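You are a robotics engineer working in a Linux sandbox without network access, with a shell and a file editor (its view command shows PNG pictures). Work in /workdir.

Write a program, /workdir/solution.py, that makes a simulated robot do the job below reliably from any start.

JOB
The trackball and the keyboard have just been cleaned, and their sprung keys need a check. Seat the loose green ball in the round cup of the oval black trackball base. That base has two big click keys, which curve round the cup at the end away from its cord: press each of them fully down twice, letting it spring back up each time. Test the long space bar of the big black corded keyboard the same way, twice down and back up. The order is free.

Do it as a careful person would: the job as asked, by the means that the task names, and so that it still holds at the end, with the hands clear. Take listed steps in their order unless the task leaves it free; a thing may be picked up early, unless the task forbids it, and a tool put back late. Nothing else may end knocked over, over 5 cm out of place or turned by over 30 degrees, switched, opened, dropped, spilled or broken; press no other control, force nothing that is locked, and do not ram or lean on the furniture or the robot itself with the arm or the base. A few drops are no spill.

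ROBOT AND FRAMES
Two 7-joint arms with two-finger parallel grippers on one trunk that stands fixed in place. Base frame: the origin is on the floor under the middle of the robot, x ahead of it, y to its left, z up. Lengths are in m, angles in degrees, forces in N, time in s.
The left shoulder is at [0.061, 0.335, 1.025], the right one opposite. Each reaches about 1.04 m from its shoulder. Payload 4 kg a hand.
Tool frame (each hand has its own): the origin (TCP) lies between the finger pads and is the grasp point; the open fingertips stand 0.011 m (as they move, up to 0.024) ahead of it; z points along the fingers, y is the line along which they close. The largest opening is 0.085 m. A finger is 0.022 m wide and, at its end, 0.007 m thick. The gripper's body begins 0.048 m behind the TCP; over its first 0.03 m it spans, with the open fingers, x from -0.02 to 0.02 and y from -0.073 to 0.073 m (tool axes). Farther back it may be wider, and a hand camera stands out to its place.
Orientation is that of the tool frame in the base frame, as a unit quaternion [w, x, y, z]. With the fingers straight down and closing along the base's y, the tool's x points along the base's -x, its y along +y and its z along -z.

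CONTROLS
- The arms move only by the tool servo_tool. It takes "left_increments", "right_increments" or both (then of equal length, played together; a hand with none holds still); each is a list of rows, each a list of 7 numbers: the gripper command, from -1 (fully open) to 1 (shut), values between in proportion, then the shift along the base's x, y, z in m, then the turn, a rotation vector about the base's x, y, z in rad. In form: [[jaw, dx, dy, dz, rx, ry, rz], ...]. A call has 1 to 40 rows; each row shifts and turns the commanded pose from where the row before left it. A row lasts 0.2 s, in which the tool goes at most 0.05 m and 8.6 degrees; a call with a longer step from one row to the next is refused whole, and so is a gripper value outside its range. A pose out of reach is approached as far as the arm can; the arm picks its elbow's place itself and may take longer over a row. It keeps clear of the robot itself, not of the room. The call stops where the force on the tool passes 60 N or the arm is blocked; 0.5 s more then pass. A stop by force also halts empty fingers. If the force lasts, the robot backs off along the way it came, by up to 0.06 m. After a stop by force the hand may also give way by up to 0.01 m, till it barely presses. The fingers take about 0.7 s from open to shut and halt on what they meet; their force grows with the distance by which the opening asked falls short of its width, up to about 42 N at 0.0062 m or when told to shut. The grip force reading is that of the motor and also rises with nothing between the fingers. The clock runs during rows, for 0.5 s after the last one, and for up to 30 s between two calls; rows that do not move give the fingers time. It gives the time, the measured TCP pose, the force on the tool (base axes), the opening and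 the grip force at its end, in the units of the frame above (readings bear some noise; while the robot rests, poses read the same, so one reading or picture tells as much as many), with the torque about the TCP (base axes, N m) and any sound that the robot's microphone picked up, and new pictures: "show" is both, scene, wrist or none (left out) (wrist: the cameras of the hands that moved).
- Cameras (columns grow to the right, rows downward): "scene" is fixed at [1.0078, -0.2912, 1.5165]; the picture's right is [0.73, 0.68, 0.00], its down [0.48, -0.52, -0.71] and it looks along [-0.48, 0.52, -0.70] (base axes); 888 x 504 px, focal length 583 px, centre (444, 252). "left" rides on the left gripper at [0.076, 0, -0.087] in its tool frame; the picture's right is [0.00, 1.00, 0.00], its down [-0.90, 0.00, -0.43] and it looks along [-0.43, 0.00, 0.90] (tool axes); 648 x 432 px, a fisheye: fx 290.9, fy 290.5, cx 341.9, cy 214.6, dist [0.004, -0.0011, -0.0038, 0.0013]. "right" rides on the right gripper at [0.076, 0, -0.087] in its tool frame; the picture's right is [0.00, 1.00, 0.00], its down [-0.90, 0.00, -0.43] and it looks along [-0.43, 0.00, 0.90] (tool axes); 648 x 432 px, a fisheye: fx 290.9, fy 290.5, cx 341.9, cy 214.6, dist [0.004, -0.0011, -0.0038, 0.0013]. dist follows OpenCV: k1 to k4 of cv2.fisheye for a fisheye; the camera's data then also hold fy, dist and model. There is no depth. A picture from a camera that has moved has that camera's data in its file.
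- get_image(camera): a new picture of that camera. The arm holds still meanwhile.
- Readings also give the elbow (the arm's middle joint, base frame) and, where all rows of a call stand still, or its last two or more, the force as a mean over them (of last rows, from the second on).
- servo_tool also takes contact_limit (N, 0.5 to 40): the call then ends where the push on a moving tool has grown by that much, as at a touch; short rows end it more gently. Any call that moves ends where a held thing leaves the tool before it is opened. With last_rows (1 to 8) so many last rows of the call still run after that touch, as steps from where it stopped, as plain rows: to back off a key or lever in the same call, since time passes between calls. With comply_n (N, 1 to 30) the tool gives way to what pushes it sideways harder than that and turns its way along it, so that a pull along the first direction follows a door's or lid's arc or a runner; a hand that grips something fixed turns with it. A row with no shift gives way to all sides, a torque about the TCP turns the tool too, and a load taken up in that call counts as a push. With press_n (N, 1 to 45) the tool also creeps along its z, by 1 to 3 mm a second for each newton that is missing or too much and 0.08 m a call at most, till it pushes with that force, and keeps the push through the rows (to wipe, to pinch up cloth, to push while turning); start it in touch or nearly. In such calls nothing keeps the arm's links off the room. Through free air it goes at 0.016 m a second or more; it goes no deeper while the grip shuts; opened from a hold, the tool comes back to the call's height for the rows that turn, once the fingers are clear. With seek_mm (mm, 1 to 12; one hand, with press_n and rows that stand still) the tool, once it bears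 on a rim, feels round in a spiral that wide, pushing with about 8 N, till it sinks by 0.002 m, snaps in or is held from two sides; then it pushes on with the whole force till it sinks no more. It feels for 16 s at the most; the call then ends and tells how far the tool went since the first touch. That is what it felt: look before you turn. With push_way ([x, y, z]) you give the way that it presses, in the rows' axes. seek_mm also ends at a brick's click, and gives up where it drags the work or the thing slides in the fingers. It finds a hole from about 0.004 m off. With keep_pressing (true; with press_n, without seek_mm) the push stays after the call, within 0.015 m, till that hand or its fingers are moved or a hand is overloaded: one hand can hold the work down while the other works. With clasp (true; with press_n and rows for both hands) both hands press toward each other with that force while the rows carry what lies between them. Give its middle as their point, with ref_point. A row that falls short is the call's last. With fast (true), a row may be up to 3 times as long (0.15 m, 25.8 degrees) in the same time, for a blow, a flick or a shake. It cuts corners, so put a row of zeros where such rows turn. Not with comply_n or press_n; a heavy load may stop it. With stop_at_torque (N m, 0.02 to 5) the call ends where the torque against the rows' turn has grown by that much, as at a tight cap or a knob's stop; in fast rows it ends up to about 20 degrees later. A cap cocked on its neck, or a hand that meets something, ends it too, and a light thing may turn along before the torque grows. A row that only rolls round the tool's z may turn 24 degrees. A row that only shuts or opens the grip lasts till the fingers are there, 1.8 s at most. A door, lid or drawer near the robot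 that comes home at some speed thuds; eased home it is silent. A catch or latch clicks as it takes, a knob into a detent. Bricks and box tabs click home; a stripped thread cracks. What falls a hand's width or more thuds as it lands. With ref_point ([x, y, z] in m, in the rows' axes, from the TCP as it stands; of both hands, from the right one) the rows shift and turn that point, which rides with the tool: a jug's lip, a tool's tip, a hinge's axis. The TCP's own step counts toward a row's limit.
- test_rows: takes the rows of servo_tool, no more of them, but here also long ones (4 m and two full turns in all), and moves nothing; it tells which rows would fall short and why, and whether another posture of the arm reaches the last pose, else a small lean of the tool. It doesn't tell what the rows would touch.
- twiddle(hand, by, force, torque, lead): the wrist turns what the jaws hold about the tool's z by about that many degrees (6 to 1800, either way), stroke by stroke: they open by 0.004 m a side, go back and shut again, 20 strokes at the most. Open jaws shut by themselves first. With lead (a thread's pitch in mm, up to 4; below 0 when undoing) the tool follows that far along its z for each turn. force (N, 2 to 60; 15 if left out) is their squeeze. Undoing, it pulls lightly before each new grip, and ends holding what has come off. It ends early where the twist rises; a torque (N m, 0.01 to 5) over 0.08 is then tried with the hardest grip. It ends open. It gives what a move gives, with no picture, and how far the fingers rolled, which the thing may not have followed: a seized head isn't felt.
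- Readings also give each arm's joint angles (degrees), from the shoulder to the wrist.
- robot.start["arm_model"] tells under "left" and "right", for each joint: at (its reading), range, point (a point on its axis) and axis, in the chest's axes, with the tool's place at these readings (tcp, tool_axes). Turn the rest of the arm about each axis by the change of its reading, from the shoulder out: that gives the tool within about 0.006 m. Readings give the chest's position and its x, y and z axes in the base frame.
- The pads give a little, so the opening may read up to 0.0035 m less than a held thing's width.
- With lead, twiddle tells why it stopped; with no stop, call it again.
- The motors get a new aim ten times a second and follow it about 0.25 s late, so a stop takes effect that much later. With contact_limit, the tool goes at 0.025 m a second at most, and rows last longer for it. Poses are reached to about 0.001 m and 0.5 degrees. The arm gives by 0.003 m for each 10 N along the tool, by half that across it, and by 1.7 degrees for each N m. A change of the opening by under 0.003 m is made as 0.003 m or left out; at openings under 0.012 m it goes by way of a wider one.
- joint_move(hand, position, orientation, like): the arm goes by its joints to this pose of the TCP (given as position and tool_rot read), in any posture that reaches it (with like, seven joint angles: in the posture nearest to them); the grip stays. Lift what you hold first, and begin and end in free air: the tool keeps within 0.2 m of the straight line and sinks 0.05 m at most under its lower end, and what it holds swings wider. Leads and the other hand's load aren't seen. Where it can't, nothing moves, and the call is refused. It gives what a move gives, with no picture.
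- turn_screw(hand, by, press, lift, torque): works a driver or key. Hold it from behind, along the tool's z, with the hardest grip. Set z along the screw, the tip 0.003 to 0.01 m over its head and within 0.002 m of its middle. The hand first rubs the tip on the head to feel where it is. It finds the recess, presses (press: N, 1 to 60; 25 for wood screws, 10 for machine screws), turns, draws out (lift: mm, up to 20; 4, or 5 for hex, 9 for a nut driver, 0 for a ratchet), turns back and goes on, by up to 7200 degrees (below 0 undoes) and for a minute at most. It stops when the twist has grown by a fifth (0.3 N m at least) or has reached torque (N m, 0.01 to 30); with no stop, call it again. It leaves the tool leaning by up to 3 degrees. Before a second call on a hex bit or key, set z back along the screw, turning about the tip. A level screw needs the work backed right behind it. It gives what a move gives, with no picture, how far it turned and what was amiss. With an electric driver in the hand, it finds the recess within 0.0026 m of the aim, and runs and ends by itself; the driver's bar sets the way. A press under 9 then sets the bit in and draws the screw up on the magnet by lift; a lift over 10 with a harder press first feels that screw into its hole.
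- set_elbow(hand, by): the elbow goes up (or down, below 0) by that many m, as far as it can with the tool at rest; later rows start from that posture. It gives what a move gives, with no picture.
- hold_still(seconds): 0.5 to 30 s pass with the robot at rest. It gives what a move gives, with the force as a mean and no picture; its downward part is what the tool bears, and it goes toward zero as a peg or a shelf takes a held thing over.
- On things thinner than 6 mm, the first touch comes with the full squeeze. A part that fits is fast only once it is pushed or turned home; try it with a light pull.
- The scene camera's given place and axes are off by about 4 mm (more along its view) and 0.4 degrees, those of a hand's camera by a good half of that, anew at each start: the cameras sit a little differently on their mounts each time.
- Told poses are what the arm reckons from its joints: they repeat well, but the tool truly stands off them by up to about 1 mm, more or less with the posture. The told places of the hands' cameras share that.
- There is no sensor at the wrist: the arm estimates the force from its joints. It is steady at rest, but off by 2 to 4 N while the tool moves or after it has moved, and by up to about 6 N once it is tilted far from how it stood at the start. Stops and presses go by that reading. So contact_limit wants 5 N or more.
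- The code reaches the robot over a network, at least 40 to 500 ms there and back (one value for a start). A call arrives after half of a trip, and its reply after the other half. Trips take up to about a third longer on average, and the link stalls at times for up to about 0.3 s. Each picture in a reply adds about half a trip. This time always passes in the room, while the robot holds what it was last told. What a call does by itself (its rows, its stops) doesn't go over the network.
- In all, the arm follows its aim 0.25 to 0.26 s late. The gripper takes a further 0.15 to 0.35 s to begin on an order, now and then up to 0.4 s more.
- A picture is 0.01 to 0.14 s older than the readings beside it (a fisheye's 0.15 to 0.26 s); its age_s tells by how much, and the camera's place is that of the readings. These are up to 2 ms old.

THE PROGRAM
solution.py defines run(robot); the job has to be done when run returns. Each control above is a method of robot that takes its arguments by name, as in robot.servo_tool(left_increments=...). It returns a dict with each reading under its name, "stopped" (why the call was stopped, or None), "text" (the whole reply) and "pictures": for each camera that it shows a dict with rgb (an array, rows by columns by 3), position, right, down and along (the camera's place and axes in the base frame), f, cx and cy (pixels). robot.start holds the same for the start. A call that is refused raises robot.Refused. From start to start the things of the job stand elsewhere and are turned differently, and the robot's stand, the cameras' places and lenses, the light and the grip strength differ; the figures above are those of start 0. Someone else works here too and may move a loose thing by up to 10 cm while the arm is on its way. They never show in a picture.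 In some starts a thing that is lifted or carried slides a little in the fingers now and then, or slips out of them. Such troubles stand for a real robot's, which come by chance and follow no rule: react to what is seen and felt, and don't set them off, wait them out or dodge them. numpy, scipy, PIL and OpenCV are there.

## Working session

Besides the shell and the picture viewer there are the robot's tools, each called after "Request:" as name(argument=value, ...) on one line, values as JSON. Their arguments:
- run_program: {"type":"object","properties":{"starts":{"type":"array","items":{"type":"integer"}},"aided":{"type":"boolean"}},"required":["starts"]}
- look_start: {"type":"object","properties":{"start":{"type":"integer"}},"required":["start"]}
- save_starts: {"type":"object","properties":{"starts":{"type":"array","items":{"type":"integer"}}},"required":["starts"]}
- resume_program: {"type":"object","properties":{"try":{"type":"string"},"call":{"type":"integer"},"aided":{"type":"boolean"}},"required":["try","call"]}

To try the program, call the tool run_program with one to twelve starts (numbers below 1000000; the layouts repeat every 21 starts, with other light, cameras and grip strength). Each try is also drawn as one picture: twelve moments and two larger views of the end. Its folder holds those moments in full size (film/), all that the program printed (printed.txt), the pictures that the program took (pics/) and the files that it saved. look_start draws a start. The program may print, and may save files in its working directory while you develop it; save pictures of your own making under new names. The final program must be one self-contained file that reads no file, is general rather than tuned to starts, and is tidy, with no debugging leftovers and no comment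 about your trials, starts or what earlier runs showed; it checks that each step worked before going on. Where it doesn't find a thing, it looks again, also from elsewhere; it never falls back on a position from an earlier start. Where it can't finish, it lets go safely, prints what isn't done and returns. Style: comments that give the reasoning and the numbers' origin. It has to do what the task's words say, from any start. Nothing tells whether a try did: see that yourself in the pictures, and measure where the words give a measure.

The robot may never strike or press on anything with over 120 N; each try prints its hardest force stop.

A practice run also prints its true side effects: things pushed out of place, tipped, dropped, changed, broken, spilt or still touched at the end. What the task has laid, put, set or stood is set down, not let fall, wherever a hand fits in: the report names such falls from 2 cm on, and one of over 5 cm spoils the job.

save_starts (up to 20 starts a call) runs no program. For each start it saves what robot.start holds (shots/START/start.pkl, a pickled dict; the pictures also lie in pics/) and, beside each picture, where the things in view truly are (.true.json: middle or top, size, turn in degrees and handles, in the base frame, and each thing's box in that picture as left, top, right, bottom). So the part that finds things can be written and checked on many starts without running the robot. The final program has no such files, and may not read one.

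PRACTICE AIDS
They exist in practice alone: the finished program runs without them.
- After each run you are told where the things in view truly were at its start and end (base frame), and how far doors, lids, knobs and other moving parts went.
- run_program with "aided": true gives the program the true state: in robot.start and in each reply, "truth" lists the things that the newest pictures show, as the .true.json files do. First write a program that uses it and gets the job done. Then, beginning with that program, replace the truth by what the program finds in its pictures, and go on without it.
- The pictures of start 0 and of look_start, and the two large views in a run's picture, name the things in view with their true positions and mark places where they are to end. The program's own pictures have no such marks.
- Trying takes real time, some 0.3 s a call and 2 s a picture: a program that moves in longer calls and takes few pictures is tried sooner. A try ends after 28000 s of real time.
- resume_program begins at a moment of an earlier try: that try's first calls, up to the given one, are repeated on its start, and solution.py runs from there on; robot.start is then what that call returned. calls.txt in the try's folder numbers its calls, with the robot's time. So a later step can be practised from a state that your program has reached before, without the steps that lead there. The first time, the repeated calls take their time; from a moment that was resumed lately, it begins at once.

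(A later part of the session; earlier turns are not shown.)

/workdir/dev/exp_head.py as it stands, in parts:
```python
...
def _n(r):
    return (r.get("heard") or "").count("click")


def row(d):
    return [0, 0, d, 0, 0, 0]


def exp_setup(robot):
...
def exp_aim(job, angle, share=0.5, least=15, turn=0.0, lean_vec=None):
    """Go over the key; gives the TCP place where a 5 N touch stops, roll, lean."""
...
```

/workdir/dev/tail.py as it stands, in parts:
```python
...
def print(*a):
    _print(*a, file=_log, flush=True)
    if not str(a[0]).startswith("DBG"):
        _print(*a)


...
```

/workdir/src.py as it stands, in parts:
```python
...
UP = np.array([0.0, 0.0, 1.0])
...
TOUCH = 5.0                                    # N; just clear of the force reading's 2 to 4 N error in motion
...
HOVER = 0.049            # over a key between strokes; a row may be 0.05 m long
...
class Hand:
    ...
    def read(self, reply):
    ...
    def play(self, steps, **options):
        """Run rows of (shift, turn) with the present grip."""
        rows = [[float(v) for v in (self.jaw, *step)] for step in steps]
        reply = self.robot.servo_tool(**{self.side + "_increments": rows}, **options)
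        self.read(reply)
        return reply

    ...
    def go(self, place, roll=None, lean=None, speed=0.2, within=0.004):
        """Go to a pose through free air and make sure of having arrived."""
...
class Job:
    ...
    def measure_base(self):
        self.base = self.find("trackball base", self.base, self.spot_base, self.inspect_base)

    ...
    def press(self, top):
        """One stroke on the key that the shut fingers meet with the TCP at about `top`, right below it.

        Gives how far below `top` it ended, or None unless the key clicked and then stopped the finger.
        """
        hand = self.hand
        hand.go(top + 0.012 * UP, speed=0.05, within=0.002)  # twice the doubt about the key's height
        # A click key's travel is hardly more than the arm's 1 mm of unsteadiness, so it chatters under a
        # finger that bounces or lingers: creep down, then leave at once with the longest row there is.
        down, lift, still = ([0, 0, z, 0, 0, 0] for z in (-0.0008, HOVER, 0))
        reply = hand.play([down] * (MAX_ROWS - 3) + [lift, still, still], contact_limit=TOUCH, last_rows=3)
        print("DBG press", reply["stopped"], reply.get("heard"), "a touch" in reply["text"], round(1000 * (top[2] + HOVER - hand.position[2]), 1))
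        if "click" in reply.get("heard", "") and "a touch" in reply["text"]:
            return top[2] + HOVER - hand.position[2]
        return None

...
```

```bash
cd /workdir; python3 - <<'EOF'
s=open('src.py').read()
a='''        print("DBG press", reply["stopped"]'''
b='''        if hand.position[2] < top[2]:  # a touch at the very end of the creep ends the call before the lift
            hand.go(hand.position + HOVER * UP)
        print("DBG press", reply["stopped"]'''
assert s.count(a)==1
open('src.py','w').write(s.replace(a,b))
EOF
cat dev/exp_head.py; echo ------; cat dev/exp1.py; echo ------; cat dev/exp2.py; echo -----; cat dev/ex.sh; ls runs | cut -d_ -f1 | uniq -c | tr '\n' ' '
```

```text
# ---- experiment harness
def _truth(r, name, key):
    return [t for t in r["truth"] if t["name"] == name][0][key]


def _n(r):
    return (r.get("heard") or "").count("click")


def row(d):
    return [0, 0, d, 0, 0, 0]


def exp_setup(robot):
    job = Job(robot)
    job.survey()
    job.desk = 0.764
    job.measure_base()
    job.hand.grip(SHUT)
    return job


def exp_aim(job, angle, share=0.5, least=15, turn=0.0, lean_vec=None):
    """Go over the key; gives the TCP place where a 5 N touch stops, roll, lean."""
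    hand = job.hand
    spot = placed(shell_point(np.radians(angle), share), job.base)
    roll = hand.bearing(spot) + turn
    top, lean = hand.pose_for(spot, SHUT_TIP, roll, least=least)
    if lean_vec is not None:
        lean = lean_vec
        top = spot - tool_axes(roll, lean) @ SHUT_TIP
    top += FINGER_HALF_WIDTH * np.sin(np.linalg.norm(lean)) * UP
    hand.go(top + HOVER * UP, roll, lean)
    hand.go(top + 0.012 * UP, speed=0.05, within=0.002)
    hand.play([row(-0.0008)] * 37 + [row(HOVER), row(0), row(0)], contact_limit=TOUCH, last_rows=3)
    return np.array([*top[:2], hand.position[2] - HOVER]), roll, lean

------


def dome_height(pts, base):
    q = seen_from(base, pts)
    r, a = np.hypot(q[:, 0], q[:, 1]), np.arctan2(q[:, 1], q[:, 0])
    share = np.clip((r - RING_RADIUS) / (oval_radius(a) - RING_RADIUS), 0, 1)
    return q[:, 2] - shell_point(a, share)[:, 2]


def exp_click(self):
    hand = self.hand
    self.measure_base()
    hand.grip(SHUT)
    for angle, share in ((140, 0.5), (220, 0.5)):
        angle = np.radians(angle)
        spot = placed(shell_point(angle, share), self.base)
        roll = hand.bearing(spot)
        top, lean = hand.pose_for(spot, [0, 0, SHUT_TIP], roll, least=15)
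        tip = np.array([[x, y, SHUT_TIP] for x in np.linspace(-.011, .011, 9) for y in (-.007, 0, .007)]) @ tool_axes(roll, lean).T + top
        h = dome_height(tip, self.base)
        top = top - h.min() * UP
        q = seen_from(self.base, tip[h.argmin()])
        hand.go(top + 0.04 * UP, roll, lean)
        hand.go(top + 0.008 * UP, roll, lean, speed=0.08, within=0.002)
        hand.play([[0, 0, -0.002, 0, 0, 0]] * 10, contact_limit=6)
        bottom = np.array([*top[:2], hand.position[2]])
        print("DBG BOTTOM", round(1000 * (bottom[2] - top[2]), 1), np.degrees([angle, np.linalg.norm(lean), np.arctan2(q[1], q[0])]).round(), share, np.hypot(*q[:2]).round(4))
        hand.play([[0, 0, 0.02, 0, 0, 0]])
        def row(d):
            return [0, 0, d, 0, 0, 0]

        def cup(r):
            return np.array([t["handles"][0] for t in r["truth"] if t["name"] == "left click key"][0]) * [1, 1, 0]
        r = hand.play([row(0)])
        bottom = bottom - cup(r) + (cup(r) - cup0 if angle > 3 else 0)
        cup0 = cup(r)
        out = UP * np.cos(0.45) + heading(self.base[3] + angle) * np.sin(0.45)
        for style in "abcd" * (10 if angle < 3 else 22):
            hand.go(bottom + cup(r) + 0.006 * UP, roll, lean, speed=0.15, within=0.002)
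            if style == "a":
                r = hand.play([row(-0.0008)] * 30 + [row(0.049)], contact_limit=5, last_rows=1)
            elif style == "b":
                r = hand.play([row(-0.0008)] * 30 + [[*0.049 * out, 0, 0, 0]], contact_limit=5, last_rows=1)
            elif style == "c":
                r = hand.play([row(-0.0008)] * 30 + [row(0.09)], contact_limit=5, last_rows=1, fast=True)
            elif style == "d":
                r = hand.play([row(-0.0008)] * 30 + [[*0.025 * out, 0, 0, 0]], contact_limit=5, last_rows=1)
            print("DBG EXP", style, 0, r.get("heard"), (r["stopped"] or "")[:20])
        hand.rise_to(top[2] + 0.04)


Job.test_click_keys = exp_click
Job.seat_ball = lambda self: None


def exp_press(self, top, roll, lean, travel):
    hand = self.hand
    hand.go(top + 0.04 * UP, roll, lean)
    for _ in range(2):
        hand.go(top + 0.012 * UP, roll, lean, speed=0.08, within=0.0015)
        r = hand.play([[0, 0, -0.002, 0, 0, 0]] * 14, contact_limit=TOUCH)
        z = hand.position[2]
        r2 = hand.play([[0, 0, 0.03, 0, 0, 0]])
        print("DBG SPACE", z, r.get("heard"), r2.get("heard"))
    return z


Job.press_twice = exp_press
------

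def arc(hand, d):
    """A row that lifts the TCP by d, turning about the shoulder."""
    arm = hand.position - hand.shoulder
    axis = np.cross(arm, UP) / np.linalg.norm(arm[:2])
    w = axis * d / np.linalg.norm(arm)
    return [*np.cross(w, arm), *w]


def run(robot):
    job = exp_setup(robot)
    hand = job.hand
    for rep in range(2):
        job.measure_base()
        low, roll, lean = exp_aim(job, 140)
        for style in "vabc" * 7:
            step, mk = {"v": (0.0008, row), "a": (0.0008, lambda d: arc(hand, d)), "b": (0.002, lambda d: arc(hand, d)), "c": (0.004, lambda d: arc(hand, d))}[style]
            hand.go(low + 0.008 * UP, roll, lean, speed=0.1, within=0.002)
            d = hand.position[2] - low[2] + 0.003
            n = int(round(d / step))
            r1 = hand.play([mk(-d / n)] * n)
            k1 = max(t.get("now", 0) for t in r1["truth"] if "click key" in t["name"])
            r3 = hand.play([mk(0.002)] * 6 if rep == 0 else [mk(0.045), row(0)])
            print("DBG EXP", rep, style, "%d%d%s" % (_n(r1), _n(r3), "" if k1 > 0.0011 else "?"))
        hand.go(low + 0.05 * UP)
-----
for d in /workdir/runs/$(ls /workdir/runs | tail -1 | cut -c1-3)_*; do echo $d; grep "DBG EXP" $d/log.txt | awk '{k=$3" "$4; a[k]=a[k]" "$5} END{for(k in a) print k, a[k]}' | sort; done
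      1 003       1 004       6 005       2 006       2 007       2 008       1 009       2 010       1 011       2 012       2 013       2 014       4 015       4 016       6 017      12 018       1 019       1 020       1 021       1 022       3 023       6 024       5 025       5 026 
```

```bash
cd /workdir; for r in 019 020 021 022; do echo == $r; cat runs/${r}_start*/log.txt | grep EXP | head -3;  done; echo; for d in runs/01[5678]_start* runs/026_start*; do echo -n "$(basename $d) "; grep "DBG press" $d/log.txt | awk '{n=gsub(/click/,""); printf "%d ", n}'; echo; done
```

```text
== 019
DBG EXP 140 a 1 0 1 0.7 2.7 0.0012
DBG EXP 140 b 2 0 0 0.0 2.8 0.0012
DBG EXP 140 c 1 0 1 0.9 3.3 0.0012
== 020
DBG EXP -0.0003 0 [0.4 0.7 4.1] [-0.4, 0.4, -0.4] -0.0 [9.9, 68.5, -3.2, 36.5, 3.4, 52.2, -1.0]
DBG EXP -0.0003 0 [0.3 0.9 2.6] [0.7, 1.3, -0.2] -0.0 [9.9, 68.6, -3.2, 36.6, 3.4, 52.0, -1.0]
DBG EXP -0.0003 0 [0.3 0.9 2.8] [0.6, 1.3, -0.2] -0.0 [9.9, 68.6, -3.2, 36.6, 3.4, 52.0, -1.0]
== 021
DBG EXP base a 11
DBG EXP base c 11
DBG EXP base a 10
== 022
DBG EXP 0 v 11
DBG EXP 0 a 41
DBG EXP 0 b 31

015_start1 1 1 1 1 1 1 
015_start3 1 1 1 1 1 1 
015_start5 1 1 2 1 1 1 
015_start8 1 1 1 1 1 1 
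016_start10 1 1 1 1 1 1 
016_start12 1 1 1 1 1 2 
016_start7 1 1 1 1 
016_start9 1 1 1 2 1 1 
017_start11 1 1 1 1 2 1 
017_start13 1 1 1 1 1 1 
017_start16 1 1 1 1 1 1 
017_start18 1 1 1 1 1 1 
017_start20 1 1 1 1 1 1 
017_start7 1 1 1 1 1 1 
018_start14 1 1 1 2 1 1 
018_start15 1 1 1 1 1 1 
018_start17 1 1 1 1 1 1 
018_start19 1 1 2 1 1 1 
018_start21 1 1 1 1 1 1 
018_start22 1 1 0 1 1 1 1 
018_start23 1 1 1 1 1 1 
018_start24 1 1 1 1 1 1 
018_start25 1 1 1 1 1 1 
018_start26 1 1 1 1 1 2 
018_start27 1 1 1 1 1 1 
018_start35 1 1 2 2 1 1 
026_start10 1 1 1 2 1 1 
026_start18 1 1 2 2 1 1 
026_start20 1 1 1 1 1 1 
026_start22 1 1 1 1 
026_start8 1 1 1 1 1 1 
```

```bash
cd /workdir; grep -h "DBG EXP" runs/020_start*/log.txt | head -90 | cut -c9-140; for d in runs/021_* runs/022_*; do echo $d; grep "DBG EXP" $d/log.txt | awk '{k=$3" "$4; a[k]=a[k]" "$5} END{for(k in a) print k, a[k]}' | sort; done
```

```text
-0.0003 0 [0.4 0.7 4.1] [-0.4, 0.4, -0.4] -0.0 [9.9, 68.5, -3.2, 36.5, 3.4, 52.2, -1.0]
-0.0003 0 [0.3 0.9 2.6] [0.7, 1.3, -0.2] -0.0 [9.9, 68.6, -3.2, 36.6, 3.4, 52.0, -1.0]
-0.0003 0 [0.3 0.9 2.8] [0.6, 1.3, -0.2] -0.0 [9.9, 68.6, -3.2, 36.6, 3.4, 52.0, -1.0]
-0.0003 0 [0.3 0.9 2.8] [0.7, 1.3, -0.2] -0.0 [9.9, 68.6, -3.2, 36.6, 3.4, 52.0, -1.0]
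-0.0003 0 [0.3 0.5 1.9] [-0.1, 0.2, 0.4] -0.0 [9.9, 68.6, -3.2, 36.6, 3.4, 51.9, -1.0]
-0.0003 0 [0.3 0.5 1.9] [0.0, 0.2, 0.4] -0.0 [9.9, 68.6, -3.2, 36.6, 3.4, 51.9, -1.0]
-0.0003 0 [0.3 0.5 2. ] [-0.1, 0.2, 0.4] -0.0 [9.9, 68.6, -3.2, 36.6, 3.4, 51.9, -1.0]
-0.0003 0 [0.4 0.7 1.3] [-0.4, 0.3, 0.9] 0.0002 [9.9, 68.7, -3.2, 36.7, 3.4, 51.8, -1.0]
-0.0003 0 [0.3 0.7 1.2] [-0.4, 0.2, 0.9] 0.0002 [9.9, 68.7, -3.2, 36.7, 3.4, 51.8, -1.0]
-0.0003 0 [0.3 0.7 1.2] [-0.5, 0.3, 0.9] 0.0002 [9.9, 68.7, -3.2, 36.7, 3.4, 51.8, -1.0]
-0.0003 1 [0.2 0.7 0.6] [-0.5, -0.1, 1.4] 0.0008 [9.9, 68.7, -3.2, 36.7, 3.4, 51.7, -1.0]
-0.0003 0 [0.2 0.7 0.4] [-0.4, -0.1, 1.4] 0.0009 [9.9, 68.7, -3.2, 36.7, 3.4, 51.7, -1.0]
-0.0003 0 [0.2 0.7 0.5] [-0.4, -0.1, 1.4] 0.0009 [9.9, 68.7, -3.2, 36.7, 3.4, 51.7, -1.0]
-0.0003 1 [ 0.2  0.6 -0.1] [-1.2, 0.0, 2.1] 0.0012 [9.9, 68.7, -3.2, 36.8, 3.4, 51.6, -1.0]
-0.0003 0 [ 0.2  0.6 -0.1] [-1.2, 0.1, 1.9] 0.0012 [9.9, 68.7, -3.2, 36.8, 3.4, 51.6, -1.0]
-0.0003 0 [ 0.2  0.6 -0.1] [-0.9, 0.0, 2.3] 0.0012 [9.9, 68.7, -3.2, 36.9, 3.4, 51.5, -1.0]
-0.0003 0 [ 0.2  0.6 -0.1] [-0.8, 0.0, 2.8] 0.0012 [9.9, 68.7, -3.2, 36.9, 3.4, 51.5, -1.0]
0.0003 0 [ 0.2  0.6 -0.1] [-0.7, -0.1, 3.0] 0.0012 [9.9, 68.7, -3.2, 36.9, 3.4, 51.5, -1.0]
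0.0003 0 [ 0.2  0.6 -0.1] [-0.6, -0.1, 3.0] 0.0012 [9.9, 68.7, -3.2, 36.9, 3.4, 51.5, -1.0]
0.0003 0 [ 0.2  0.6 -0.1] [-0.6, 0.0, 3.0] 0.0012 [9.9, 68.7, -3.2, 36.9, 3.4, 51.5, -1.0]
0.0003 0 [-0.1  0.6 -0.2] [-0.8, -0.1, 1.9] 0.0012 [9.9, 68.7, -3.2, 36.9, 3.4, 51.6, -1.0]
0.0003 0 [-0.1  0.6 -0.1] [-1.4, -0.1, 1.6] 0.0012 [9.9, 68.7, -3.2, 36.8, 3.4, 51.7, -1.0]
0.0003 0 [-0.1  0.6  0.2] [-1.7, -0.1, 1.5] 0.0009 [9.9, 68.7, -3.2, 36.8, 3.4, 51.7, -1.0]
0.0003 0 [-0.1  0.6  0.4] [-0.8, -0.2, 1.5] 0.0007 [9.9, 68.6, -3.2, 37.0, 3.4, 51.6, -1.0]
0.0003 0 [-0.2  0.7  1. ] [-0.8, -0.2, 1.2] 0.0003 [9.9, 68.6, -3.2, 36.9, 3.4, 51.7, -1.0]
0.0003 0 [-0.2  0.7  1. ] [-0.7, -0.3, 1.3] 0.0003 [9.9, 68.6, -3.2, 36.9, 3.4, 51.7, -1.0]
0.0003 0 [-0.1  0.7  1.9] [-0.4, 0.1, 0.1] -0.0 [9.9, 68.5, -3.2, 36.8, 3.4, 51.8, -1.0]
0.0003 0 [-0.1  0.7  1.9] [-0.5, 0.1, 0.1] -0.0 [9.9, 68.5, -3.2, 36.8, 3.4, 51.8, -1.0]
0.0003 0 [-0.1  0.7  1.9] [-0.5, 0.0, 0.0] -0.0 [9.9, 68.5, -3.2, 36.8, 3.4, 51.8, -1.0]
0.0003 0 [-0.1  0.8  2.9] [-0.6, 0.0, -0.8] -0.0 [9.9, 68.5, -3.2, 36.8, 3.4, 51.9, -1.0]
0.0003 0 [-0.1  0.9  3. ] [-0.6, 0.0, -0.9] -0.0 [9.9, 68.5, -3.2, 36.8, 3.4, 51.9, -1.0]
0.0003 0 [-0.1  0.9  2.8] [-0.6, 0.0, -0.9] -0.0 [9.9, 68.5, -3.2, 36.8, 3.4, 51.9, -1.0]
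0.0003 0 [-0.1  0.9  2.9] [-0.6, 0.0, -0.8] -0.0 [9.9, 68.5, -3.2, 36.8, 3.4, 51.9, -1.0]
0.0003 0 [0.1 0.7 4.3] [-0.8, -0.8, 0.5] -0.0 [9.9, 68.4, -3.2, 36.7, 3.4, 52.0, -1.0]
-0.001 0 [ 0.3 -0.4  2.1] [-1.0, -1.0, 2.1] -0.0 [10.0, 68.2, -3.2, 37.7, 3.6, 50.9, -0.7]
-0.001 0 [ 0.2 -0.4  1.8] [-1.0, -1.0, 2.0] -0.0 [10.0, 68.2, -3.2, 37.7, 3.6, 50.8, -0.7]
-0.001 0 [ 0.3 -0.5  0.8] [-0.6, -0.5, 2.3] 0.0007 [10.0, 68.3, -3.2, 37.7, 3.6, 50.7, -0.7]
-0.001 1 [ 0.4 -0.4  0.3] [-0.7, -0.6, 3.0] 0.0012 [10.0, 68.4, -3.2, 37.8, 3.6, 50.6, -0.7]
-0.001 0 [ 0.4 -0.4  0.2] [-1.4, -0.5, 4.3] 0.0012 [10.0, 68.3, -3.2, 37.9, 3.6, 50.5, -0.7]
0.001 0 [ 0.4 -0.4  0.2] [-0.7, -0.7, 4.1] 0.0012 [10.0, 68.4, -3.2, 37.8, 3.6, 50.5, -0.7]
0.001 0 [ 0.1 -0.3  0.2] [-0.4, -0.8, 2.9] 0.0012 [10.0, 68.4, -3.2, 37.8, 3.6, 50.7, -0.7]
0.001 0 [-0.1 -0.3  1.2] [-0.7, -1.1, 1.7] -0.0 [10.0, 68.2, -3.2, 37.9, 3.6, 50.7, -0.7]
0.001 0 [-0.1 -0.3  2.4] [-1.0, 0.0, 0.6] -0.0 [10.0, 68.1, -3.2, 37.8, 3.6, 50.8, -0.7]
0.001 0 [-0.  -0.2  3.7] [-0.9, 0.0, -0.6] -0.0 [10.0, 68.1, -3.2, 37.8, 3.6, 50.9, -0.7]
runs/021_start35
a110 a  10 10 10 10 10 10
a110 c  11 20 11 11 11 11
a165 a  10 10 10 20 10 10
a165 c  10 10 11 10 11 11
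base a  11 10 10 10 10 10
base c  11 11 11 21 11 11
base2 a  11 10 10 11 10 11
base2 c  12 11 11 21 21 11
jaw.7 a  10 10 10 10 10 11
jaw.7 c  11 11 10 11 11 11
lean48 a  10 10 10 10 10 11
lean48 c  10 11 10 11 10? 11
roll45 a  11 10 10 30 11 11
roll45 c  41 22 11 21 11 11
roll90 a  20 21 10 11 11 10
roll90 c  12 31 21 22 11 12
sh.25 a  11 10 11 10 11 10
sh.25 c  11 10 10 20 11 10
sh.75 a  10 10 11 10 10 10
sh.75 c  10 10 10 10 10 10
runs/022_start35
0 a  41 20 11 30 21 11? 21
0 b  31 11 11 21 20 41 30
0 c  10 31 11 11 20 41? 21?
0 v  11 11 11 11 11 11 11
1 a  20 40 10 32 20 40 30
1 b  40 11 30 20 21 40 10
1 c  40 20 20 30 11 20 40
1 v  10 11 11 10 11 10 20
```

```bash
cd /workdir; cat > dev/exp6.py <<'EOF'


def run(robot):
    job = exp_setup(robot)
    hand = job.hand
    rng = np.random.default_rng(1)
    for side in (1, -1):
        for share in (0.35, 0.5, 0.65, 0.8):
            job.measure_base()
            low, roll, lean = exp_aim(job, side * 140, share)
            for style in "pq" * 5 + "c" * 2:
                hand.go(low + (0.007 + rng.uniform(0, 0.0016)) * UP, roll, lean, speed=0.08, within=0.002)
                if style == "c":
                    d = hand.position[2] - low[2] + 0.003
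                    n = int(round(d / 0.002))
                    r1 = hand.play([row(-d / n)] * n)
                    r3 = hand.play([row(0.002)] * 6)
                    print("DBG EXP", side, share, style, "%d%d" % (_n(r1), _n(r3)))
                else:
                    step = 0.0008 if style == "p" else 0.0004
                    r = hand.play([row(-step)] * 37 + [row(HOVER), row(0), row(0)], contact_limit=TOUCH, last_rows=3)
                    print("DBG EXP", side, share, style, "%d%s" % (_n(r), "" if "a touch" in r["text"] else "?"))
EOF
cat src.py dev/exp_head.py dev/exp6.py dev/tail.py > solution.py
```

```text
(no output)
```

Request:
run_program(starts=[35,5,10,19,18,12,8,16], aided=true)

```text
start 35: the program ran to its end; ended at 777 s after 271 calls; force stops 0; side effects: none; picture: runs/027_start35/film.png
truly, at the start (base frame, m): trackball ball middle [0.382, 0.447, 0.791], turned -129.0 degrees; trackball cup top [0.923, 0.172, 0.775], turned -45.0 degrees; right click key middle [0.913, 0.127, 0.783], slid to -0.0 (shut 0.0, open 0.001); left click key middle [0.877, 0.173, 0.783], slid to -0.0 (shut 0.0, open 0.001); space key middle [0.522, 0.43, 0.788], slid to -0.0 (shut 0.0, open 0.004); alt key middle [0.473, 0.482, 0.788], slid to -0.0 (shut 0.0, open 0.004); letter c key middle [0.508, 0.473, 0.789], slid to -0.0 (shut 0.0, open 0.004); letter v key middle [0.521, 0.459, 0.789], slid to -0.0 (shut 0.0, open 0.004); letter x key middle [0.495, 0.487, 0.789], slid to -0.0 (shut 0.0, open 0.004); letter b key middle [0.535, 0.445, 0.789], slid to -0.0 (shut 0.0, open 0.004); letter z key middle [0.482, 0.5, 0.789], slid to -0.0 (shut 0.0, open 0.004); letter f key middle [0.529, 0.479, 0.79], slid to -0.0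 (shut 0.0, open 0.004); system key middle [0.457, 0.499, 0.788], slid to -0.0 (shut 0.0, open 0.004); letter d key middle [0.516, 0.493, 0.79], slid to -0.0 (shut 0.0, open 0.004); letter n key middle [0.548, 0.431, 0.789], slid to -0.0 (shut 0.0, open 0.004); letter g key middle [0.542, 0.465, 0.79], slid to -0.0 (shut 0.0, open 0.004)
truly, at the end (base frame, m): trackball ball middle [0.382, 0.447, 0.791], turned -129.0 degrees; trackball cup top [0.926, 0.172, 0.775], turned -44.0 degrees; right click key middle [0.916, 0.127, 0.783], slid to -0.0 (shut 0.0, open 0.001); left click key middle [0.88, 0.173, 0.783], slid to -0.0 (shut 0.0, open 0.001); space key middle [0.523, 0.43, 0.788], slid to -0.0 (shut 0.0, open 0.004); trackball base middle [0.936, 0.18, 0.78], turned -51.0 degrees; wrist rest middle [0.813, 0.083, 0.769], turned -52.0 degrees; row seven pad one middle [0.992, 0.075, 0.778], slid to -0.0 (shut 0.0, open 0.002); row six pad one middle [1.015, 0.092, 0.778], slid to -0.0 (shut 0.0, open 0.002); row seven pad two middle [1.006, 0.056, 0.778], slid to -0.0 (shut 0.0, open 0.002); row six pad two middle [1.029, 0.072, 0.778], slid to -0.0 (shut 0.0, open 0.002); row five pad one middle [1.038, 0.108, 0.778], slid to -0.0 (shut 0.0, open 0.002); row seven pad three middle [1.021, 0.036, 0.778], slid to -0.0 (shut 0.0, open 0.002); row five pad two middle [1.052, 0.089, 0.778], slid to -0.0 (shut 0.0, open 0.002); row six pad three middle [1.043, 0.052, 0.778], slid to -0.0 (shut 0.0, open 0.002); row four pad one middle [1.061, 0.125, 0.778], slid to -0.0 (shut 0.0, open 0.002)
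truly, parts that move: right click key slides from 0 (shut) to 1 (open) mm: -0 at the start, -0 to 1.2 on the way, -0 at the end; left click key slides from 0 (shut) to 1 (open) mm: -0 at the start, -0 to 1.2 on the way, -0 at the end; space key slides from 0 (shut) to 4 (open) mm: -0 at the start, -0 to -0 on the way, -0 at the end; alt key slides from 0 (shut) to 4 (open) mm: -0 at the start, -0 to -0 on the way, -0 at the end; letter c key slides from 0 (shut) to 4 (open) mm: -0 at the start, -0 to -0 on the way, -0 at the end; letter v key slides from 0 (shut) to 4 (open) mm: -0 at the start, -0 to -0 on the way, -0 at the end; letter x key slides from 0 (shut) to 4 (open) mm: -0 at the start, -0 to -0 on the way, -0 at the end; letter b key slides from 0 (shut) to 4 (open) mm: -0 at the start, -0 to -0 on the way, -0 at the end

start 5: the program ran to its end; ended at 815 s after 270 calls; force stops 0; side effects: none; picture: runs/027_start5/film.png
truly, at the start (base frame, m): trackball ball middle [0.484, 0.282, 0.791], turned -170.0 degrees; trackball cup top [0.888, 0.137, 0.775], turned -45.0 degrees; right click key middle [0.877, 0.091, 0.783], slid to -0.0 (shut 0.0, open 0.001); left click key middle [0.841, 0.138, 0.783], slid to -0.0 (shut 0.0, open 0.001); space key middle [0.487, 0.395, 0.788], slid to -0.0 (shut 0.0, open 0.004); second alt key middle [0.536, 0.343, 0.788], slid to -0.0 (shut 0.0, open 0.004); letter m key middle [0.525, 0.382, 0.789], slid to -0.0 (shut 0.0, open 0.004); letter n key middle [0.512, 0.396, 0.789], slid to -0.0 (shut 0.0, open 0.004); comma key middle [0.538, 0.368, 0.789], slid to -0.0 (shut 0.0, open 0.004); function key middle [0.552, 0.326, 0.788], slid to -0.0 (shut 0.0, open 0.004); letter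 b key middle [0.499, 0.41, 0.789], slid to -0.0 (shut 0.0, open 0.004); dot key middle [0.552, 0.355, 0.789], slid to -0.0 (shut 0.0, open 0.004); letter v key middle [0.486, 0.424, 0.789], slid to -0.0 (shut 0.0, open 0.004); slash key middle [0.565, 0.341, 0.789], slid to -0.0 (shut 0.0, open 0.004); letter j key middle [0.533, 0.402, 0.79], slid to -0.0 (shut 0.0, open 0.004); letter k key middle [0.546, 0.389, 0.79], slid to -0.0 (shut 0.0, open 0.004)
truly, at the end (base frame, m): trackball cup top [0.891, 0.137, 0.775], turned -44.0 degrees; right click key middle [0.881, 0.092, 0.783], slid to -0.0 (shut 0.0, open 0.001); left click key middle [0.844, 0.137, 0.783], slid to -0.0 (shut 0.0, open 0.001); space key middle [0.487, 0.395, 0.788], slid to -0.0 (shut 0.0, open 0.004); trackball base middle [0.901, 0.145, 0.78], turned -51.0 degrees; row seven pad one middle [0.957, 0.04, 0.778], slid to -0.0 (shut 0.0, open 0.002); wrist rest middle [0.778, 0.048, 0.769], turned -52.0 degrees; row six pad one middle [0.98, 0.057, 0.778], slid to -0.0 (shut 0.0, open 0.002); row seven pad two middle [0.971, 0.021, 0.778], slid to -0.0 (shut 0.0, open 0.002); row six pad two middle [0.994, 0.037, 0.778], slid to -0.0 (shut 0.0, open 0.002); row five pad one middle [1.003, 0.073, 0.778], slid to -0.0 (shut 0.0, open 0.002); row seven pad three middle [0.985, 0.001, 0.778], slid to -0.0 (shut 0.0, open 0.002); row five pad two middle [1.017, 0.054, 0.778], slid to -0.0 (shut 0.0, open 0.002); row six pad three middle [1.008, 0.018, 0.778], slid to -0.0 (shut 0.0, open 0.002); row four pad one middle [1.026, 0.09, 0.778], slid to -0.0 (shut 0.0, open 0.002); row seven pad four middle [0.999, -0.019, 0.778], slid to -0.0 (shut 0.0, open 0.002)
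truly, parts that move: right click key slides from 0 (shut) to 1 (open) mm: -0 at the start, -0 to 1.2 on the way, -0 at the end; left click key slides from 0 (shut) to 1 (open) mm: -0 at the start, -0 to 1.2 on the way, -0 at the end; space key slides from 0 (shut) to 4 (open) mm: -0 at the start, -0 to -0 on the way, -0 at the end; second alt key slides from 0 (shut) to 4 (open) mm: -0 at the start, -0 to -0 on the way, -0 at the end; letter m key slides from 0 (shut) to 4 (open) mm: -0 at the start, -0 to -0 on the way, -0 at the end; letter n key slides from 0 (shut) to 4 (open) mm: -0 at the start, -0 to -0 on the way, -0 at the end; comma key slides from 0 (shut) to 4 (open) mm: -0 at the start, -0 to -0 on the way, -0 at the end; function key slides from 0 (shut) to 4 (open) mm: -0 at the start, -0 to -0 on the way, -0 at the end

start 10: the program ran to its end; ended at 795 s after 270 calls; force stops 0; side effects: none; picture: runs/027_start10/film.png
truly, at the start (base frame, m): trackball ball middle [0.493, 0.264, 0.791], turned -65.0 degrees; trackball cup top [0.888, 0.137, 0.775], turned -45.0 degrees; right click key middle [0.877, 0.091, 0.783], slid to -0.0 (shut 0.0, open 0.001); left click key middle [0.841, 0.138, 0.783], slid to -0.0 (shut 0.0, open 0.001); space key middle [0.487, 0.395, 0.788], slid to -0.0 (shut 0.0, open 0.004); letter v key middle [0.486, 0.424, 0.789], slid to -0.0 (shut 0.0, open 0.004); letter c key middle [0.473, 0.438, 0.789], slid to -0.0 (shut 0.0, open 0.004); letter f key middle [0.493, 0.444, 0.79], slid to -0.0 (shut 0.0, open 0.004); letter g key middle [0.506, 0.43, 0.79], slid to -0.0 (shut 0.0, open 0.004); letter b key middle [0.499, 0.41, 0.789], slid to -0.0 (shut 0.0, open 0.004); letter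 d key middle [0.48, 0.458, 0.79], slid to -0.0 (shut 0.0, open 0.004); letter x key middle [0.46, 0.451, 0.789], slid to -0.0 (shut 0.0, open 0.004); letter r key middle [0.504, 0.46, 0.791], slid to -0.0 (shut 0.0, open 0.004); letter t key middle [0.517, 0.447, 0.791], slid to -0.0 (shut 0.0, open 0.004); letter h key middle [0.519, 0.416, 0.79], slid to -0.0 (shut 0.0, open 0.004); letter s key middle [0.467, 0.471, 0.79], slid to -0.0 (shut 0.0, open 0.004)
truly, at the end (base frame, m): trackball ball middle [0.493, 0.264, 0.791], turned -65.0 degrees; trackball cup top [0.891, 0.137, 0.775], turned -44.0 degrees; right click key middle [0.881, 0.092, 0.783], slid to -0.0 (shut 0.0, open 0.001); left click key middle [0.844, 0.137, 0.783], slid to -0.0 (shut 0.0, open 0.001); trackball base middle [0.901, 0.145, 0.78], turned -51.0 degrees; row seven pad one middle [0.957, 0.04, 0.778], slid to -0.0 (shut 0.0, open 0.002); wrist rest middle [0.778, 0.047, 0.769], turned -52.0 degrees; row six pad one middle [0.98, 0.057, 0.778], slid to -0.0 (shut 0.0, open 0.002); row seven pad two middle [0.971, 0.021, 0.778], slid to -0.0 (shut 0.0, open 0.002); row six pad two middle [0.994, 0.037, 0.778], slid to -0.0 (shut 0.0, open 0.002); row five pad one middle [1.003, 0.073, 0.778], slid to -0.0 (shut 0.0, open 0.002); row seven pad three middle [0.985, 0.001, 0.778], slid to -0.0 (shut 0.0, open 0.002); row five pad two middle [1.017, 0.054, 0.778], slid to -0.0 (shut 0.0, open 0.002); row six pad three middle [1.008, 0.018, 0.778], slid to -0.0 (shut 0.0, open 0.002); row four pad one middle [1.026, 0.09, 0.778], slid to -0.0 (shut 0.0, open 0.002); row seven pad four middle [0.999, -0.019, 0.778], slid to -0.0 (shut 0.0, open 0.002)
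truly, parts that move: right click key slides from 0 (shut) to 1 (open) mm: -0 at the start, -0 to 1.2 on the way, -0 at the end; left click key slides from 0 (shut) to 1 (open) mm: -0 at the start, -0 to 1.2 on the way, -0 at the end; space key slides from 0 (shut) to 4 (open) mm: -0 at the start, -0 to -0 on the way, -0 at the end; letter v key slides from 0 (shut) to 4 (open) mm: -0 at the start, -0 to -0 on the way, -0 at the end; letter c key slides from 0 (shut) to 4 (open) mm: -0 at the start, -0 to -0 on the way, -0 at the end; letter f key slides from 0 (shut) to 4 (open) mm: -0 at the start, -0 to -0 on the way, -0 at the end; letter g key slides from 0 (shut) to 4 (open) mm: -0 at the start, -0 to -0 on the way, -0 at the end; letter b key slides from 0 (shut) to 4 (open) mm: -0 at the start, -0 to -0 on the way, -0 at the end

start 19: the program ran to its end; ended at 874 s after 271 calls; force stops 0; side effects: none; picture: runs/027_start19/film.png
truly, at the start (base frame, m): trackball ball middle [0.376, 0.48, 0.791], turned -175.0 degrees; trackball cup top [0.923, 0.101, 0.775], turned -45.0 degrees; right click key middle [0.913, 0.056, 0.783], slid to -0.0 (shut 0.0, open 0.001); left click key middle [0.877, 0.102, 0.783], slid to -0.0 (shut 0.0, open 0.001); space key middle [0.522, 0.36, 0.788], slid to -0.0 (shut 0.0, open 0.004); letter x key middle [0.495, 0.416, 0.789], slid to -0.0 (shut 0.0, open 0.004); alt key middle [0.473, 0.412, 0.788], slid to -0.0 (shut 0.0, open 0.004); letter c key middle [0.508, 0.402, 0.789], slid to -0.0 (shut 0.0, open 0.004); letter z key middle [0.482, 0.43, 0.789], slid to -0.0 (shut 0.0, open 0.004); letter d key middle [0.515, 0.422, 0.79], slid to -0.0 (shut 0.0, open 0.004); letter s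 key middle [0.502, 0.436, 0.79], slid to -0.0 (shut 0.0, open 0.004); system key middle [0.457, 0.429, 0.788], slid to -0.0 (shut 0.0, open 0.004); letter v key middle [0.521, 0.388, 0.789], slid to -0.0 (shut 0.0, open 0.004); letter f key middle [0.529, 0.408, 0.79], slid to -0.0 (shut 0.0, open 0.004); letter a key middle [0.489, 0.45, 0.79], slid to -0.0 (shut 0.0, open 0.004); letter e key middle [0.526, 0.439, 0.791], slid to -0.0 (shut 0.0, open 0.004)
truly, at the end (base frame, m): trackball ball middle [0.376, 0.479, 0.791], turned -175.0 degrees; trackball cup top [0.926, 0.102, 0.775], turned -44.0 degrees; right click key middle [0.916, 0.056, 0.783], slid to -0.0 (shut 0.0, open 0.001); left click key middle [0.88, 0.102, 0.783], slid to -0.0 (shut 0.0, open 0.001); space key middle [0.523, 0.359, 0.788], slid to -0.0 (shut 0.0, open 0.004); trackball base middle [0.936, 0.11, 0.78], turned -51.0 degrees; wrist rest middle [0.813, 0.012, 0.769], turned -52.0 degrees; row seven pad one middle [0.992, 0.005, 0.778], slid to -0.0 (shut 0.0, open 0.002); row six pad one middle [1.015, 0.022, 0.778], slid to -0.0 (shut 0.0, open 0.002); row seven pad two middle [1.006, -0.015, 0.778], slid to -0.0 (shut 0.0, open 0.002); row six pad two middle [1.029, 0.002, 0.778], slid to -0.0 (shut 0.0, open 0.002); row five pad one middle [1.038, 0.038, 0.778], slid to -0.0 (shut 0.0, open 0.002); row seven pad three middle [1.021, -0.034, 0.778], slid to -0.0 (shut 0.0, open 0.002); row five pad two middle [1.052, 0.018, 0.778], slid to -0.0 (shut 0.0, open 0.002); row six pad three middle [1.044, -0.018, 0.778], slid to -0.0 (shut 0.0, open 0.002); row four pad one middle [1.061, 0.055, 0.778], slid to -0.0 (shut 0.0, open 0.002)
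truly, parts that move: right click key slides from 0 (shut) to 1 (open) mm: -0 at the start, -0 to 1.2 on the way, -0 at the end; left click key slides from 0 (shut) to 1 (open) mm: -0 at the start, -0 to 1.2 on the way, -0 at the end; space key slides from 0 (shut) to 4 (open) mm: -0 at the start, -0 to -0 on the way, -0 at the end; letter x key slides from 0 (shut) to 4 (open) mm: -0 at the start, -0 to -0 on the way, -0 at the end; alt key slides from 0 (shut) to 4 (open) mm: -0 at the start, -0 to -0 on the way, -0 at the end; letter c key slides from 0 (shut) to 4 (open) mm: -0 at the start, -0 to -0 on the way, -0 at the end; letter z key slides from 0 (shut) to 4 (open) mm: -0 at the start, -0 to -0 on the way, -0 at the end; letter d key slides from 0 (shut) to 4 (open) mm: -0 at the start, -0 to -0 on the way, -0 at the end

start 18: the program ran to its end; ended at 848 s after 269 calls; force stops 0; side effects: none; picture: runs/027_start18/film.png
truly, at the start (base frame, m): trackball ball middle [0.499, 0.078, 0.791], turned 71.0 degrees; trackball cup top [0.674, -0.531, 0.775], turned -90.0 degrees; right click key middle [0.635, -0.556, 0.783], slid to -0.0 (shut 0.0, open 0.001); left click key middle [0.642, -0.498, 0.783], slid to -0.0 (shut 0.0, open 0.001); space key middle [0.574, -0.065, 0.788], slid to -0.0 (shut 0.0, open 0.004); letter b key middle [0.593, -0.063, 0.789], slid to -0.0 (shut 0.0, open 0.004); letter n key middle [0.592, -0.082, 0.789], slid to -0.0 (shut 0.0, open 0.004); letter v key middle [0.593, -0.044, 0.789], slid to -0.0 (shut 0.0, open 0.004); letter m key middle [0.592, -0.101, 0.789], slid to -0.0 (shut 0.0, open 0.004); letter c key middle [0.594, -0.025, 0.789], slid to -0.0 (shut 0.0, open 0.004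); letter h key middle [0.612, -0.073, 0.79], slid to -0.0 (shut 0.0, open 0.004); letter g key middle [0.612, -0.054, 0.79], slid to -0.0 (shut 0.0, open 0.004); letter j key middle [0.611, -0.092, 0.79], slid to -0.0 (shut 0.0, open 0.004); letter f key middle [0.613, -0.035, 0.79], slid to -0.0 (shut 0.0, open 0.004); comma key middle [0.591, -0.12, 0.789], slid to -0.0 (shut 0.0, open 0.004); letter x key middle [0.594, -0.006, 0.789], slid to -0.0 (shut 0.0, open 0.004)
truly, at the end (base frame, m): trackball ball middle [0.499, 0.078, 0.791], turned 71.0 degrees; trackball cup top [0.677, -0.532, 0.775], turned -90.0 degrees; right click key middle [0.638, -0.557, 0.783], slid to -0.0 (shut 0.0, open 0.001); left click key middle [0.645, -0.499, 0.783], slid to -0.0 (shut 0.0, open 0.001); space key middle [0.574, -0.065, 0.788], slid to -0.0 (shut 0.0, open 0.004); trackball base middle [0.69, -0.534, 0.78], turned -97.0 degrees; row seven pad one middle [0.655, -0.648, 0.778], slid to -0.0 (shut 0.0, open 0.002); wrist rest middle [0.534, -0.516, 0.769], turned -97.0 degrees; row six pad one middle [0.683, -0.653, 0.778], slid to -0.0 (shut 0.0, open 0.002); row seven pad two middle [0.651, -0.672, 0.778], slid to -0.0 (shut 0.0, open 0.002); row six pad two middle [0.679, -0.677, 0.778], slid to -0.0 (shut 0.0, open 0.002); row five pad one middle [0.711, -0.657, 0.778], slid to -0.0 (shut 0.0, open 0.002); row seven pad three middle [0.647, -0.696, 0.778], slid to -0.0 (shut 0.0, open 0.002); row five pad two middle [0.707, -0.681, 0.778], slid to -0.0 (shut 0.0, open 0.002); row six pad three middle [0.675, -0.701, 0.778], slid to -0.0 (shut 0.0, open 0.002); row four pad one middle [0.739, -0.662, 0.778], slid to -0.0 (shut 0.0, open 0.002)
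truly, parts that move: right click key slides from 0 (shut) to 1 (open) mm: -0 at the start, -0 to 1.2 on the way, -0 at the end; left click key slides from 0 (shut) to 1 (open) mm: -0 at the start, -0 to 1.2 on the way, -0 at the end; space key slides from 0 (shut) to 4 (open) mm: -0 at the start, -0 to -0 on the way, -0 at the end; letter b key slides from 0 (shut) to 4 (open) mm: -0 at the start, -0 to -0 on the way, -0 at the end; letter n key slides from 0 (shut) to 4 (open) mm: -0 at the start, -0 to -0 on the way, -0 at the end; letter v key slides from 0 (shut) to 4 (open) mm: -0 at the start, -0 to -0 on the way, -0 at the end; letter m key slides from 0 (shut) to 4 (open) mm: -0 at the start, -0 to -0 on the way, -0 at the end; letter c key slides from 0 (shut) to 4 (open) mm: -0 at the start, -0 to -0 on the way, -0 at the end

start 12: the program ran to its end; ended at 786 s after 270 calls; force stops 0; side effects: none; picture: runs/027_start12/film.png
truly, at the start (base frame, m): trackball ball middle [0.568, 0.129, 0.791], turned 100.0 degrees; trackball cup top [0.674, -0.532, 0.775], turned -90.0 degrees; right click key middle [0.635, -0.556, 0.783], slid to -0.0 (shut 0.0, open 0.001); left click key middle [0.642, -0.498, 0.783], slid to -0.0 (shut 0.0, open 0.001); space key middle [0.574, -0.065, 0.788], slid to -0.0 (shut 0.0, open 0.004); alt key middle [0.575, 0.006, 0.788], slid to -0.0 (shut 0.0, open 0.004); system key middle [0.576, 0.03, 0.788], slid to -0.0 (shut 0.0, open 0.004); letter v key middle [0.593, -0.044, 0.789], slid to -0.0 (shut 0.0, open 0.004); letter c key middle [0.594, -0.025, 0.789], slid to -0.0 (shut 0.0, open 0.004); control key middle [0.577, 0.054, 0.788], slid to -0.0 (shut 0.0, open 0.004); letter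 b key middle [0.593, -0.063, 0.789], slid to -0.0 (shut 0.0, open 0.004); letter x key middle [0.594, -0.006, 0.789], slid to -0.0 (shut 0.0, open 0.004); letter n key middle [0.592, -0.082, 0.789], slid to -0.0 (shut 0.0, open 0.004); letter z key middle [0.595, 0.013, 0.789], slid to -0.0 (shut 0.0, open 0.004); second alt key middle [0.572, -0.137, 0.788], slid to -0.0 (shut 0.0, open 0.004); letter m key middle [0.592, -0.101, 0.789], slid to -0.0 (shut 0.0, open 0.004)
truly, at the end (base frame, m): trackball ball middle [0.568, 0.129, 0.791], turned 100.0 degrees; trackball cup top [0.677, -0.532, 0.775], turned -90.0 degrees; right click key middle [0.638, -0.557, 0.783], slid to -0.0 (shut 0.0, open 0.001); left click key middle [0.645, -0.499, 0.783], slid to -0.0 (shut 0.0, open 0.001); space key middle [0.574, -0.065, 0.788], slid to -0.0 (shut 0.0, open 0.004); trackball base middle [0.69, -0.534, 0.78], turned -97.0 degrees; wrist rest middle [0.534, -0.516, 0.769], turned -97.0 degrees; row seven pad one middle [0.655, -0.648, 0.778], slid to -0.0 (shut 0.0, open 0.002); row six pad one middle [0.683, -0.653, 0.778], slid to -0.0 (shut 0.0, open 0.002); row seven pad two middle [0.651, -0.672, 0.778], slid to -0.0 (shut 0.0, open 0.002); row six pad two middle [0.679, -0.677, 0.778], slid to -0.0 (shut 0.0, open 0.002); row five pad one middle [0.711, -0.658, 0.778], slid to -0.0 (shut 0.0, open 0.002); row seven pad three middle [0.647, -0.696, 0.778], slid to -0.0 (shut 0.0, open 0.002); row five pad two middle [0.707, -0.682, 0.778], slid to -0.0 (shut 0.0, open 0.002); row six pad three middle [0.675, -0.701, 0.778], slid to -0.0 (shut 0.0, open 0.002); row four pad one middle [0.739, -0.662, 0.778], slid to -0.0 (shut 0.0, open 0.002)
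truly, parts that move: right click key slides from 0 (shut) to 1 (open) mm: -0 at the start, -0 to 1.2 on the way, -0 at the end; left click key slides from 0 (shut) to 1 (open) mm: -0 at the start, -0 to 1.2 on the way, -0 at the end; space key slides from 0 (shut) to 4 (open) mm: -0 at the start, -0 to -0 on the way, -0 at the end; alt key slides from 0 (shut) to 4 (open) mm: -0 at the start, -0 to -0 on the way, -0 at the end; system key slides from 0 (shut) to 4 (open) mm: -0 at the start, -0 to -0 on the way, -0 at the end; letter v key slides from 0 (shut) to 4 (open) mm: -0 at the start, -0 to -0 on the way, -0 at the end; letter c key slides from 0 (shut) to 4 (open) mm: -0 at the start, -0 to -0 on the way, -0 at the end; control key slides from 0 (shut) to 4 (open) mm: -0 at the start, -0 to -0 on the way, -0 at the end

start 8: the program ran to its end; ended at 751 s after 269 calls; force stops 0; side effects: none; picture: runs/027_start8/film.png
truly, at the start (base frame, m): trackball ball middle [0.491, 0.154, 0.791], turned -110.0 degrees; trackball cup top [0.674, -0.532, 0.775], turned -90.0 degrees; right click key middle [0.635, -0.556, 0.783], slid to -0.0 (shut 0.0, open 0.001); left click key middle [0.642, -0.498, 0.783], slid to -0.0 (shut 0.0, open 0.001); space key middle [0.574, -0.065, 0.788], slid to -0.0 (shut 0.0, open 0.004); letter b key middle [0.593, -0.063, 0.789], slid to -0.0 (shut 0.0, open 0.004); letter n key middle [0.592, -0.082, 0.789], slid to -0.0 (shut 0.0, open 0.004); letter v key middle [0.593, -0.044, 0.789], slid to -0.0 (shut 0.0, open 0.004); second alt key middle [0.572, -0.137, 0.788], slid to -0.0 (shut 0.0, open 0.004); alt key middle [0.575, 0.006, 0.788], slid to -0.0 (shut 0.0, open 0.004); letter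 m key middle [0.592, -0.101, 0.789], slid to -0.0 (shut 0.0, open 0.004); letter c key middle [0.594, -0.025, 0.789], slid to -0.0 (shut 0.0, open 0.004); wrist rest middle [0.533, -0.516, 0.769], turned -97.0 degrees; comma key middle [0.591, -0.121, 0.789], slid to -0.0 (shut 0.0, open 0.004); letter x key middle [0.594, -0.006, 0.789], slid to -0.0 (shut 0.0, open 0.004); function key middle [0.571, -0.16, 0.788], slid to -0.0 (shut 0.0, open 0.004)
truly, at the end (base frame, m): trackball ball middle [0.491, 0.154, 0.791], turned -109.0 degrees; trackball cup top [0.677, -0.532, 0.775], turned -90.0 degrees; right click key middle [0.638, -0.557, 0.783], slid to -0.0 (shut 0.0, open 0.001); left click key middle [0.645, -0.499, 0.783], slid to -0.0 (shut 0.0, open 0.001); space key middle [0.574, -0.065, 0.788], slid to -0.0 (shut 0.0, open 0.004); trackball base middle [0.69, -0.534, 0.78], turned -97.0 degrees; row seven pad one middle [0.655, -0.648, 0.778], slid to -0.0 (shut 0.0, open 0.002); wrist rest middle [0.534, -0.516, 0.769], turned -97.0 degrees; row six pad one middle [0.683, -0.653, 0.778], slid to -0.0 (shut 0.0, open 0.002); row seven pad two middle [0.651, -0.672, 0.778], slid to -0.0 (shut 0.0, open 0.002); row six pad two middle [0.679, -0.677, 0.778], slid to -0.0 (shut 0.0, open 0.002); row five pad one middle [0.711, -0.658, 0.778], slid to -0.0 (shut 0.0, open 0.002); row seven pad three middle [0.647, -0.696, 0.778], slid to -0.0 (shut 0.0, open 0.002); row five pad two middle [0.707, -0.682, 0.778], slid to -0.0 (shut 0.0, open 0.002); row six pad three middle [0.675, -0.701, 0.778], slid to -0.0 (shut 0.0, open 0.002); row four pad one middle [0.739, -0.662, 0.778], slid to -0.0 (shut 0.0, open 0.002)
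truly, parts that move: right click key slides from 0 (shut) to 1 (open) mm: -0 at the start, -0 to 1.2 on the way, -0 at the end; left click key slides from 0 (shut) to 1 (open) mm: -0 at the start, -0 to 1.2 on the way, -0 at the end; space key slides from 0 (shut) to 4 (open) mm: -0 at the start, -0 to -0 on the way, -0 at the end; letter b key slides from 0 (shut) to 4 (open) mm: -0 at the start, -0 to -0 on the way, -0 at the end; letter n key slides from 0 (shut) to 4 (open) mm: -0 at the start, -0 to -0 on the way, -0 at the end; letter v key slides from 0 (shut) to 4 (open) mm: -0 at the start, -0 to -0 on the way, -0 at the end; second alt key slides from 0 (shut) to 4 (open) mm: -0 at the start, -0 to -0 on the way, -0 at the end; alt key slides from 0 (shut) to 4 (open) mm: -0 at the start, -0 to -0 on the way, -0 at the end

start 16: the program ran to its end; ended at 789 s after 269 calls; force stops 0; side effects: none; picture: runs/027_start16/film.png
truly, at the start (base frame, m): trackball ball middle [0.499, -0.166, 0.791], turned -68.0 degrees; trackball cup top [0.674, -0.532, 0.775], turned -90.0 degrees; right click key middle [0.635, -0.556, 0.783], slid to -0.0 (shut 0.0, open 0.001); left click key middle [0.642, -0.498, 0.783], slid to -0.0 (shut 0.0, open 0.001); space key middle [0.574, -0.065, 0.788], slid to -0.0 (shut 0.0, open 0.004); alt key middle [0.575, 0.006, 0.788], slid to -0.0 (shut 0.0, open 0.004); system key middle [0.576, 0.03, 0.788], slid to -0.0 (shut 0.0, open 0.004); wrist rest middle [0.533, -0.516, 0.769], turned -97.0 degrees; letter v key middle [0.593, -0.044, 0.789], slid to -0.0 (shut 0.0, open 0.004); letter c key middle [0.594, -0.025, 0.789], slid to -0.0 (shut 0.0, open 0.004); letter b key middle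 [0.593, -0.063, 0.789], slid to -0.0 (shut 0.0, open 0.004); letter x key middle [0.594, -0.006, 0.789], slid to -0.0 (shut 0.0, open 0.004); control key middle [0.577, 0.054, 0.788], slid to -0.0 (shut 0.0, open 0.004); letter n key middle [0.592, -0.082, 0.789], slid to -0.0 (shut 0.0, open 0.004); second alt key middle [0.572, -0.137, 0.788], slid to -0.0 (shut 0.0, open 0.004); letter z key middle [0.595, 0.013, 0.789], slid to -0.0 (shut 0.0, open 0.004)
truly, at the end (base frame, m): trackball ball middle [0.499, -0.166, 0.791], turned -68.0 degrees; trackball cup top [0.677, -0.532, 0.775], turned -90.0 degrees; right click key middle [0.638, -0.557, 0.783], slid to -0.0 (shut 0.0, open 0.001); left click key middle [0.645, -0.499, 0.783], slid to -0.0 (shut 0.0, open 0.001); space key middle [0.574, -0.065, 0.788], slid to -0.0 (shut 0.0, open 0.004); trackball base middle [0.69, -0.534, 0.78], turned -97.0 degrees; row seven pad one middle [0.655, -0.648, 0.778], slid to -0.0 (shut 0.0, open 0.002); wrist rest middle [0.534, -0.516, 0.769], turned -97.0 degrees; row six pad one middle [0.683, -0.653, 0.778], slid to -0.0 (shut 0.0, open 0.002); row seven pad two middle [0.651, -0.672, 0.778], slid to -0.0 (shut 0.0, open 0.002); row six pad two middle [0.679, -0.677, 0.778], slid to -0.0 (shut 0.0, open 0.002); row five pad one middle [0.711, -0.658, 0.778], slid to -0.0 (shut 0.0, open 0.002); row seven pad three middle [0.647, -0.696, 0.778], slid to -0.0 (shut 0.0, open 0.002); row five pad two middle [0.707, -0.682, 0.778], slid to -0.0 (shut 0.0, open 0.002); row six pad three middle [0.675, -0.701, 0.778], slid to -0.0 (shut 0.0, open 0.002); row four pad one middle [0.739, -0.662, 0.778], slid to -0.0 (shut 0.0, open 0.002)
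truly, parts that move: right click key slides from 0 (shut) to 1 (open) mm: -0 at the start, -0 to 1.2 on the way, -0 at the end; left click key slides from 0 (shut) to 1 (open) mm: -0 at the start, -0 to 1.2 on the way, -0 at the end; space key slides from 0 (shut) to 4 (open) mm: -0 at the start, -0 to -0 on the way, -0 at the end; alt key slides from 0 (shut) to 4 (open) mm: -0 at the start, -0 to -0 on the way, -0 at the end; system key slides from 0 (shut) to 4 (open) mm: -0 at the start, -0 to -0 on the way, -0 at the end; letter v key slides from 0 (shut) to 4 (open) mm: -0 at the start, -0 to -0 on the way, -0 at the end; letter c key slides from 0 (shut) to 4 (open) mm: -0 at the start, -0 to -0 on the way, -0 at the end; letter b key slides from 0 (shut) to 4 (open) mm: -0 at the start, -0 to -0 on the way, -0 at the end
```

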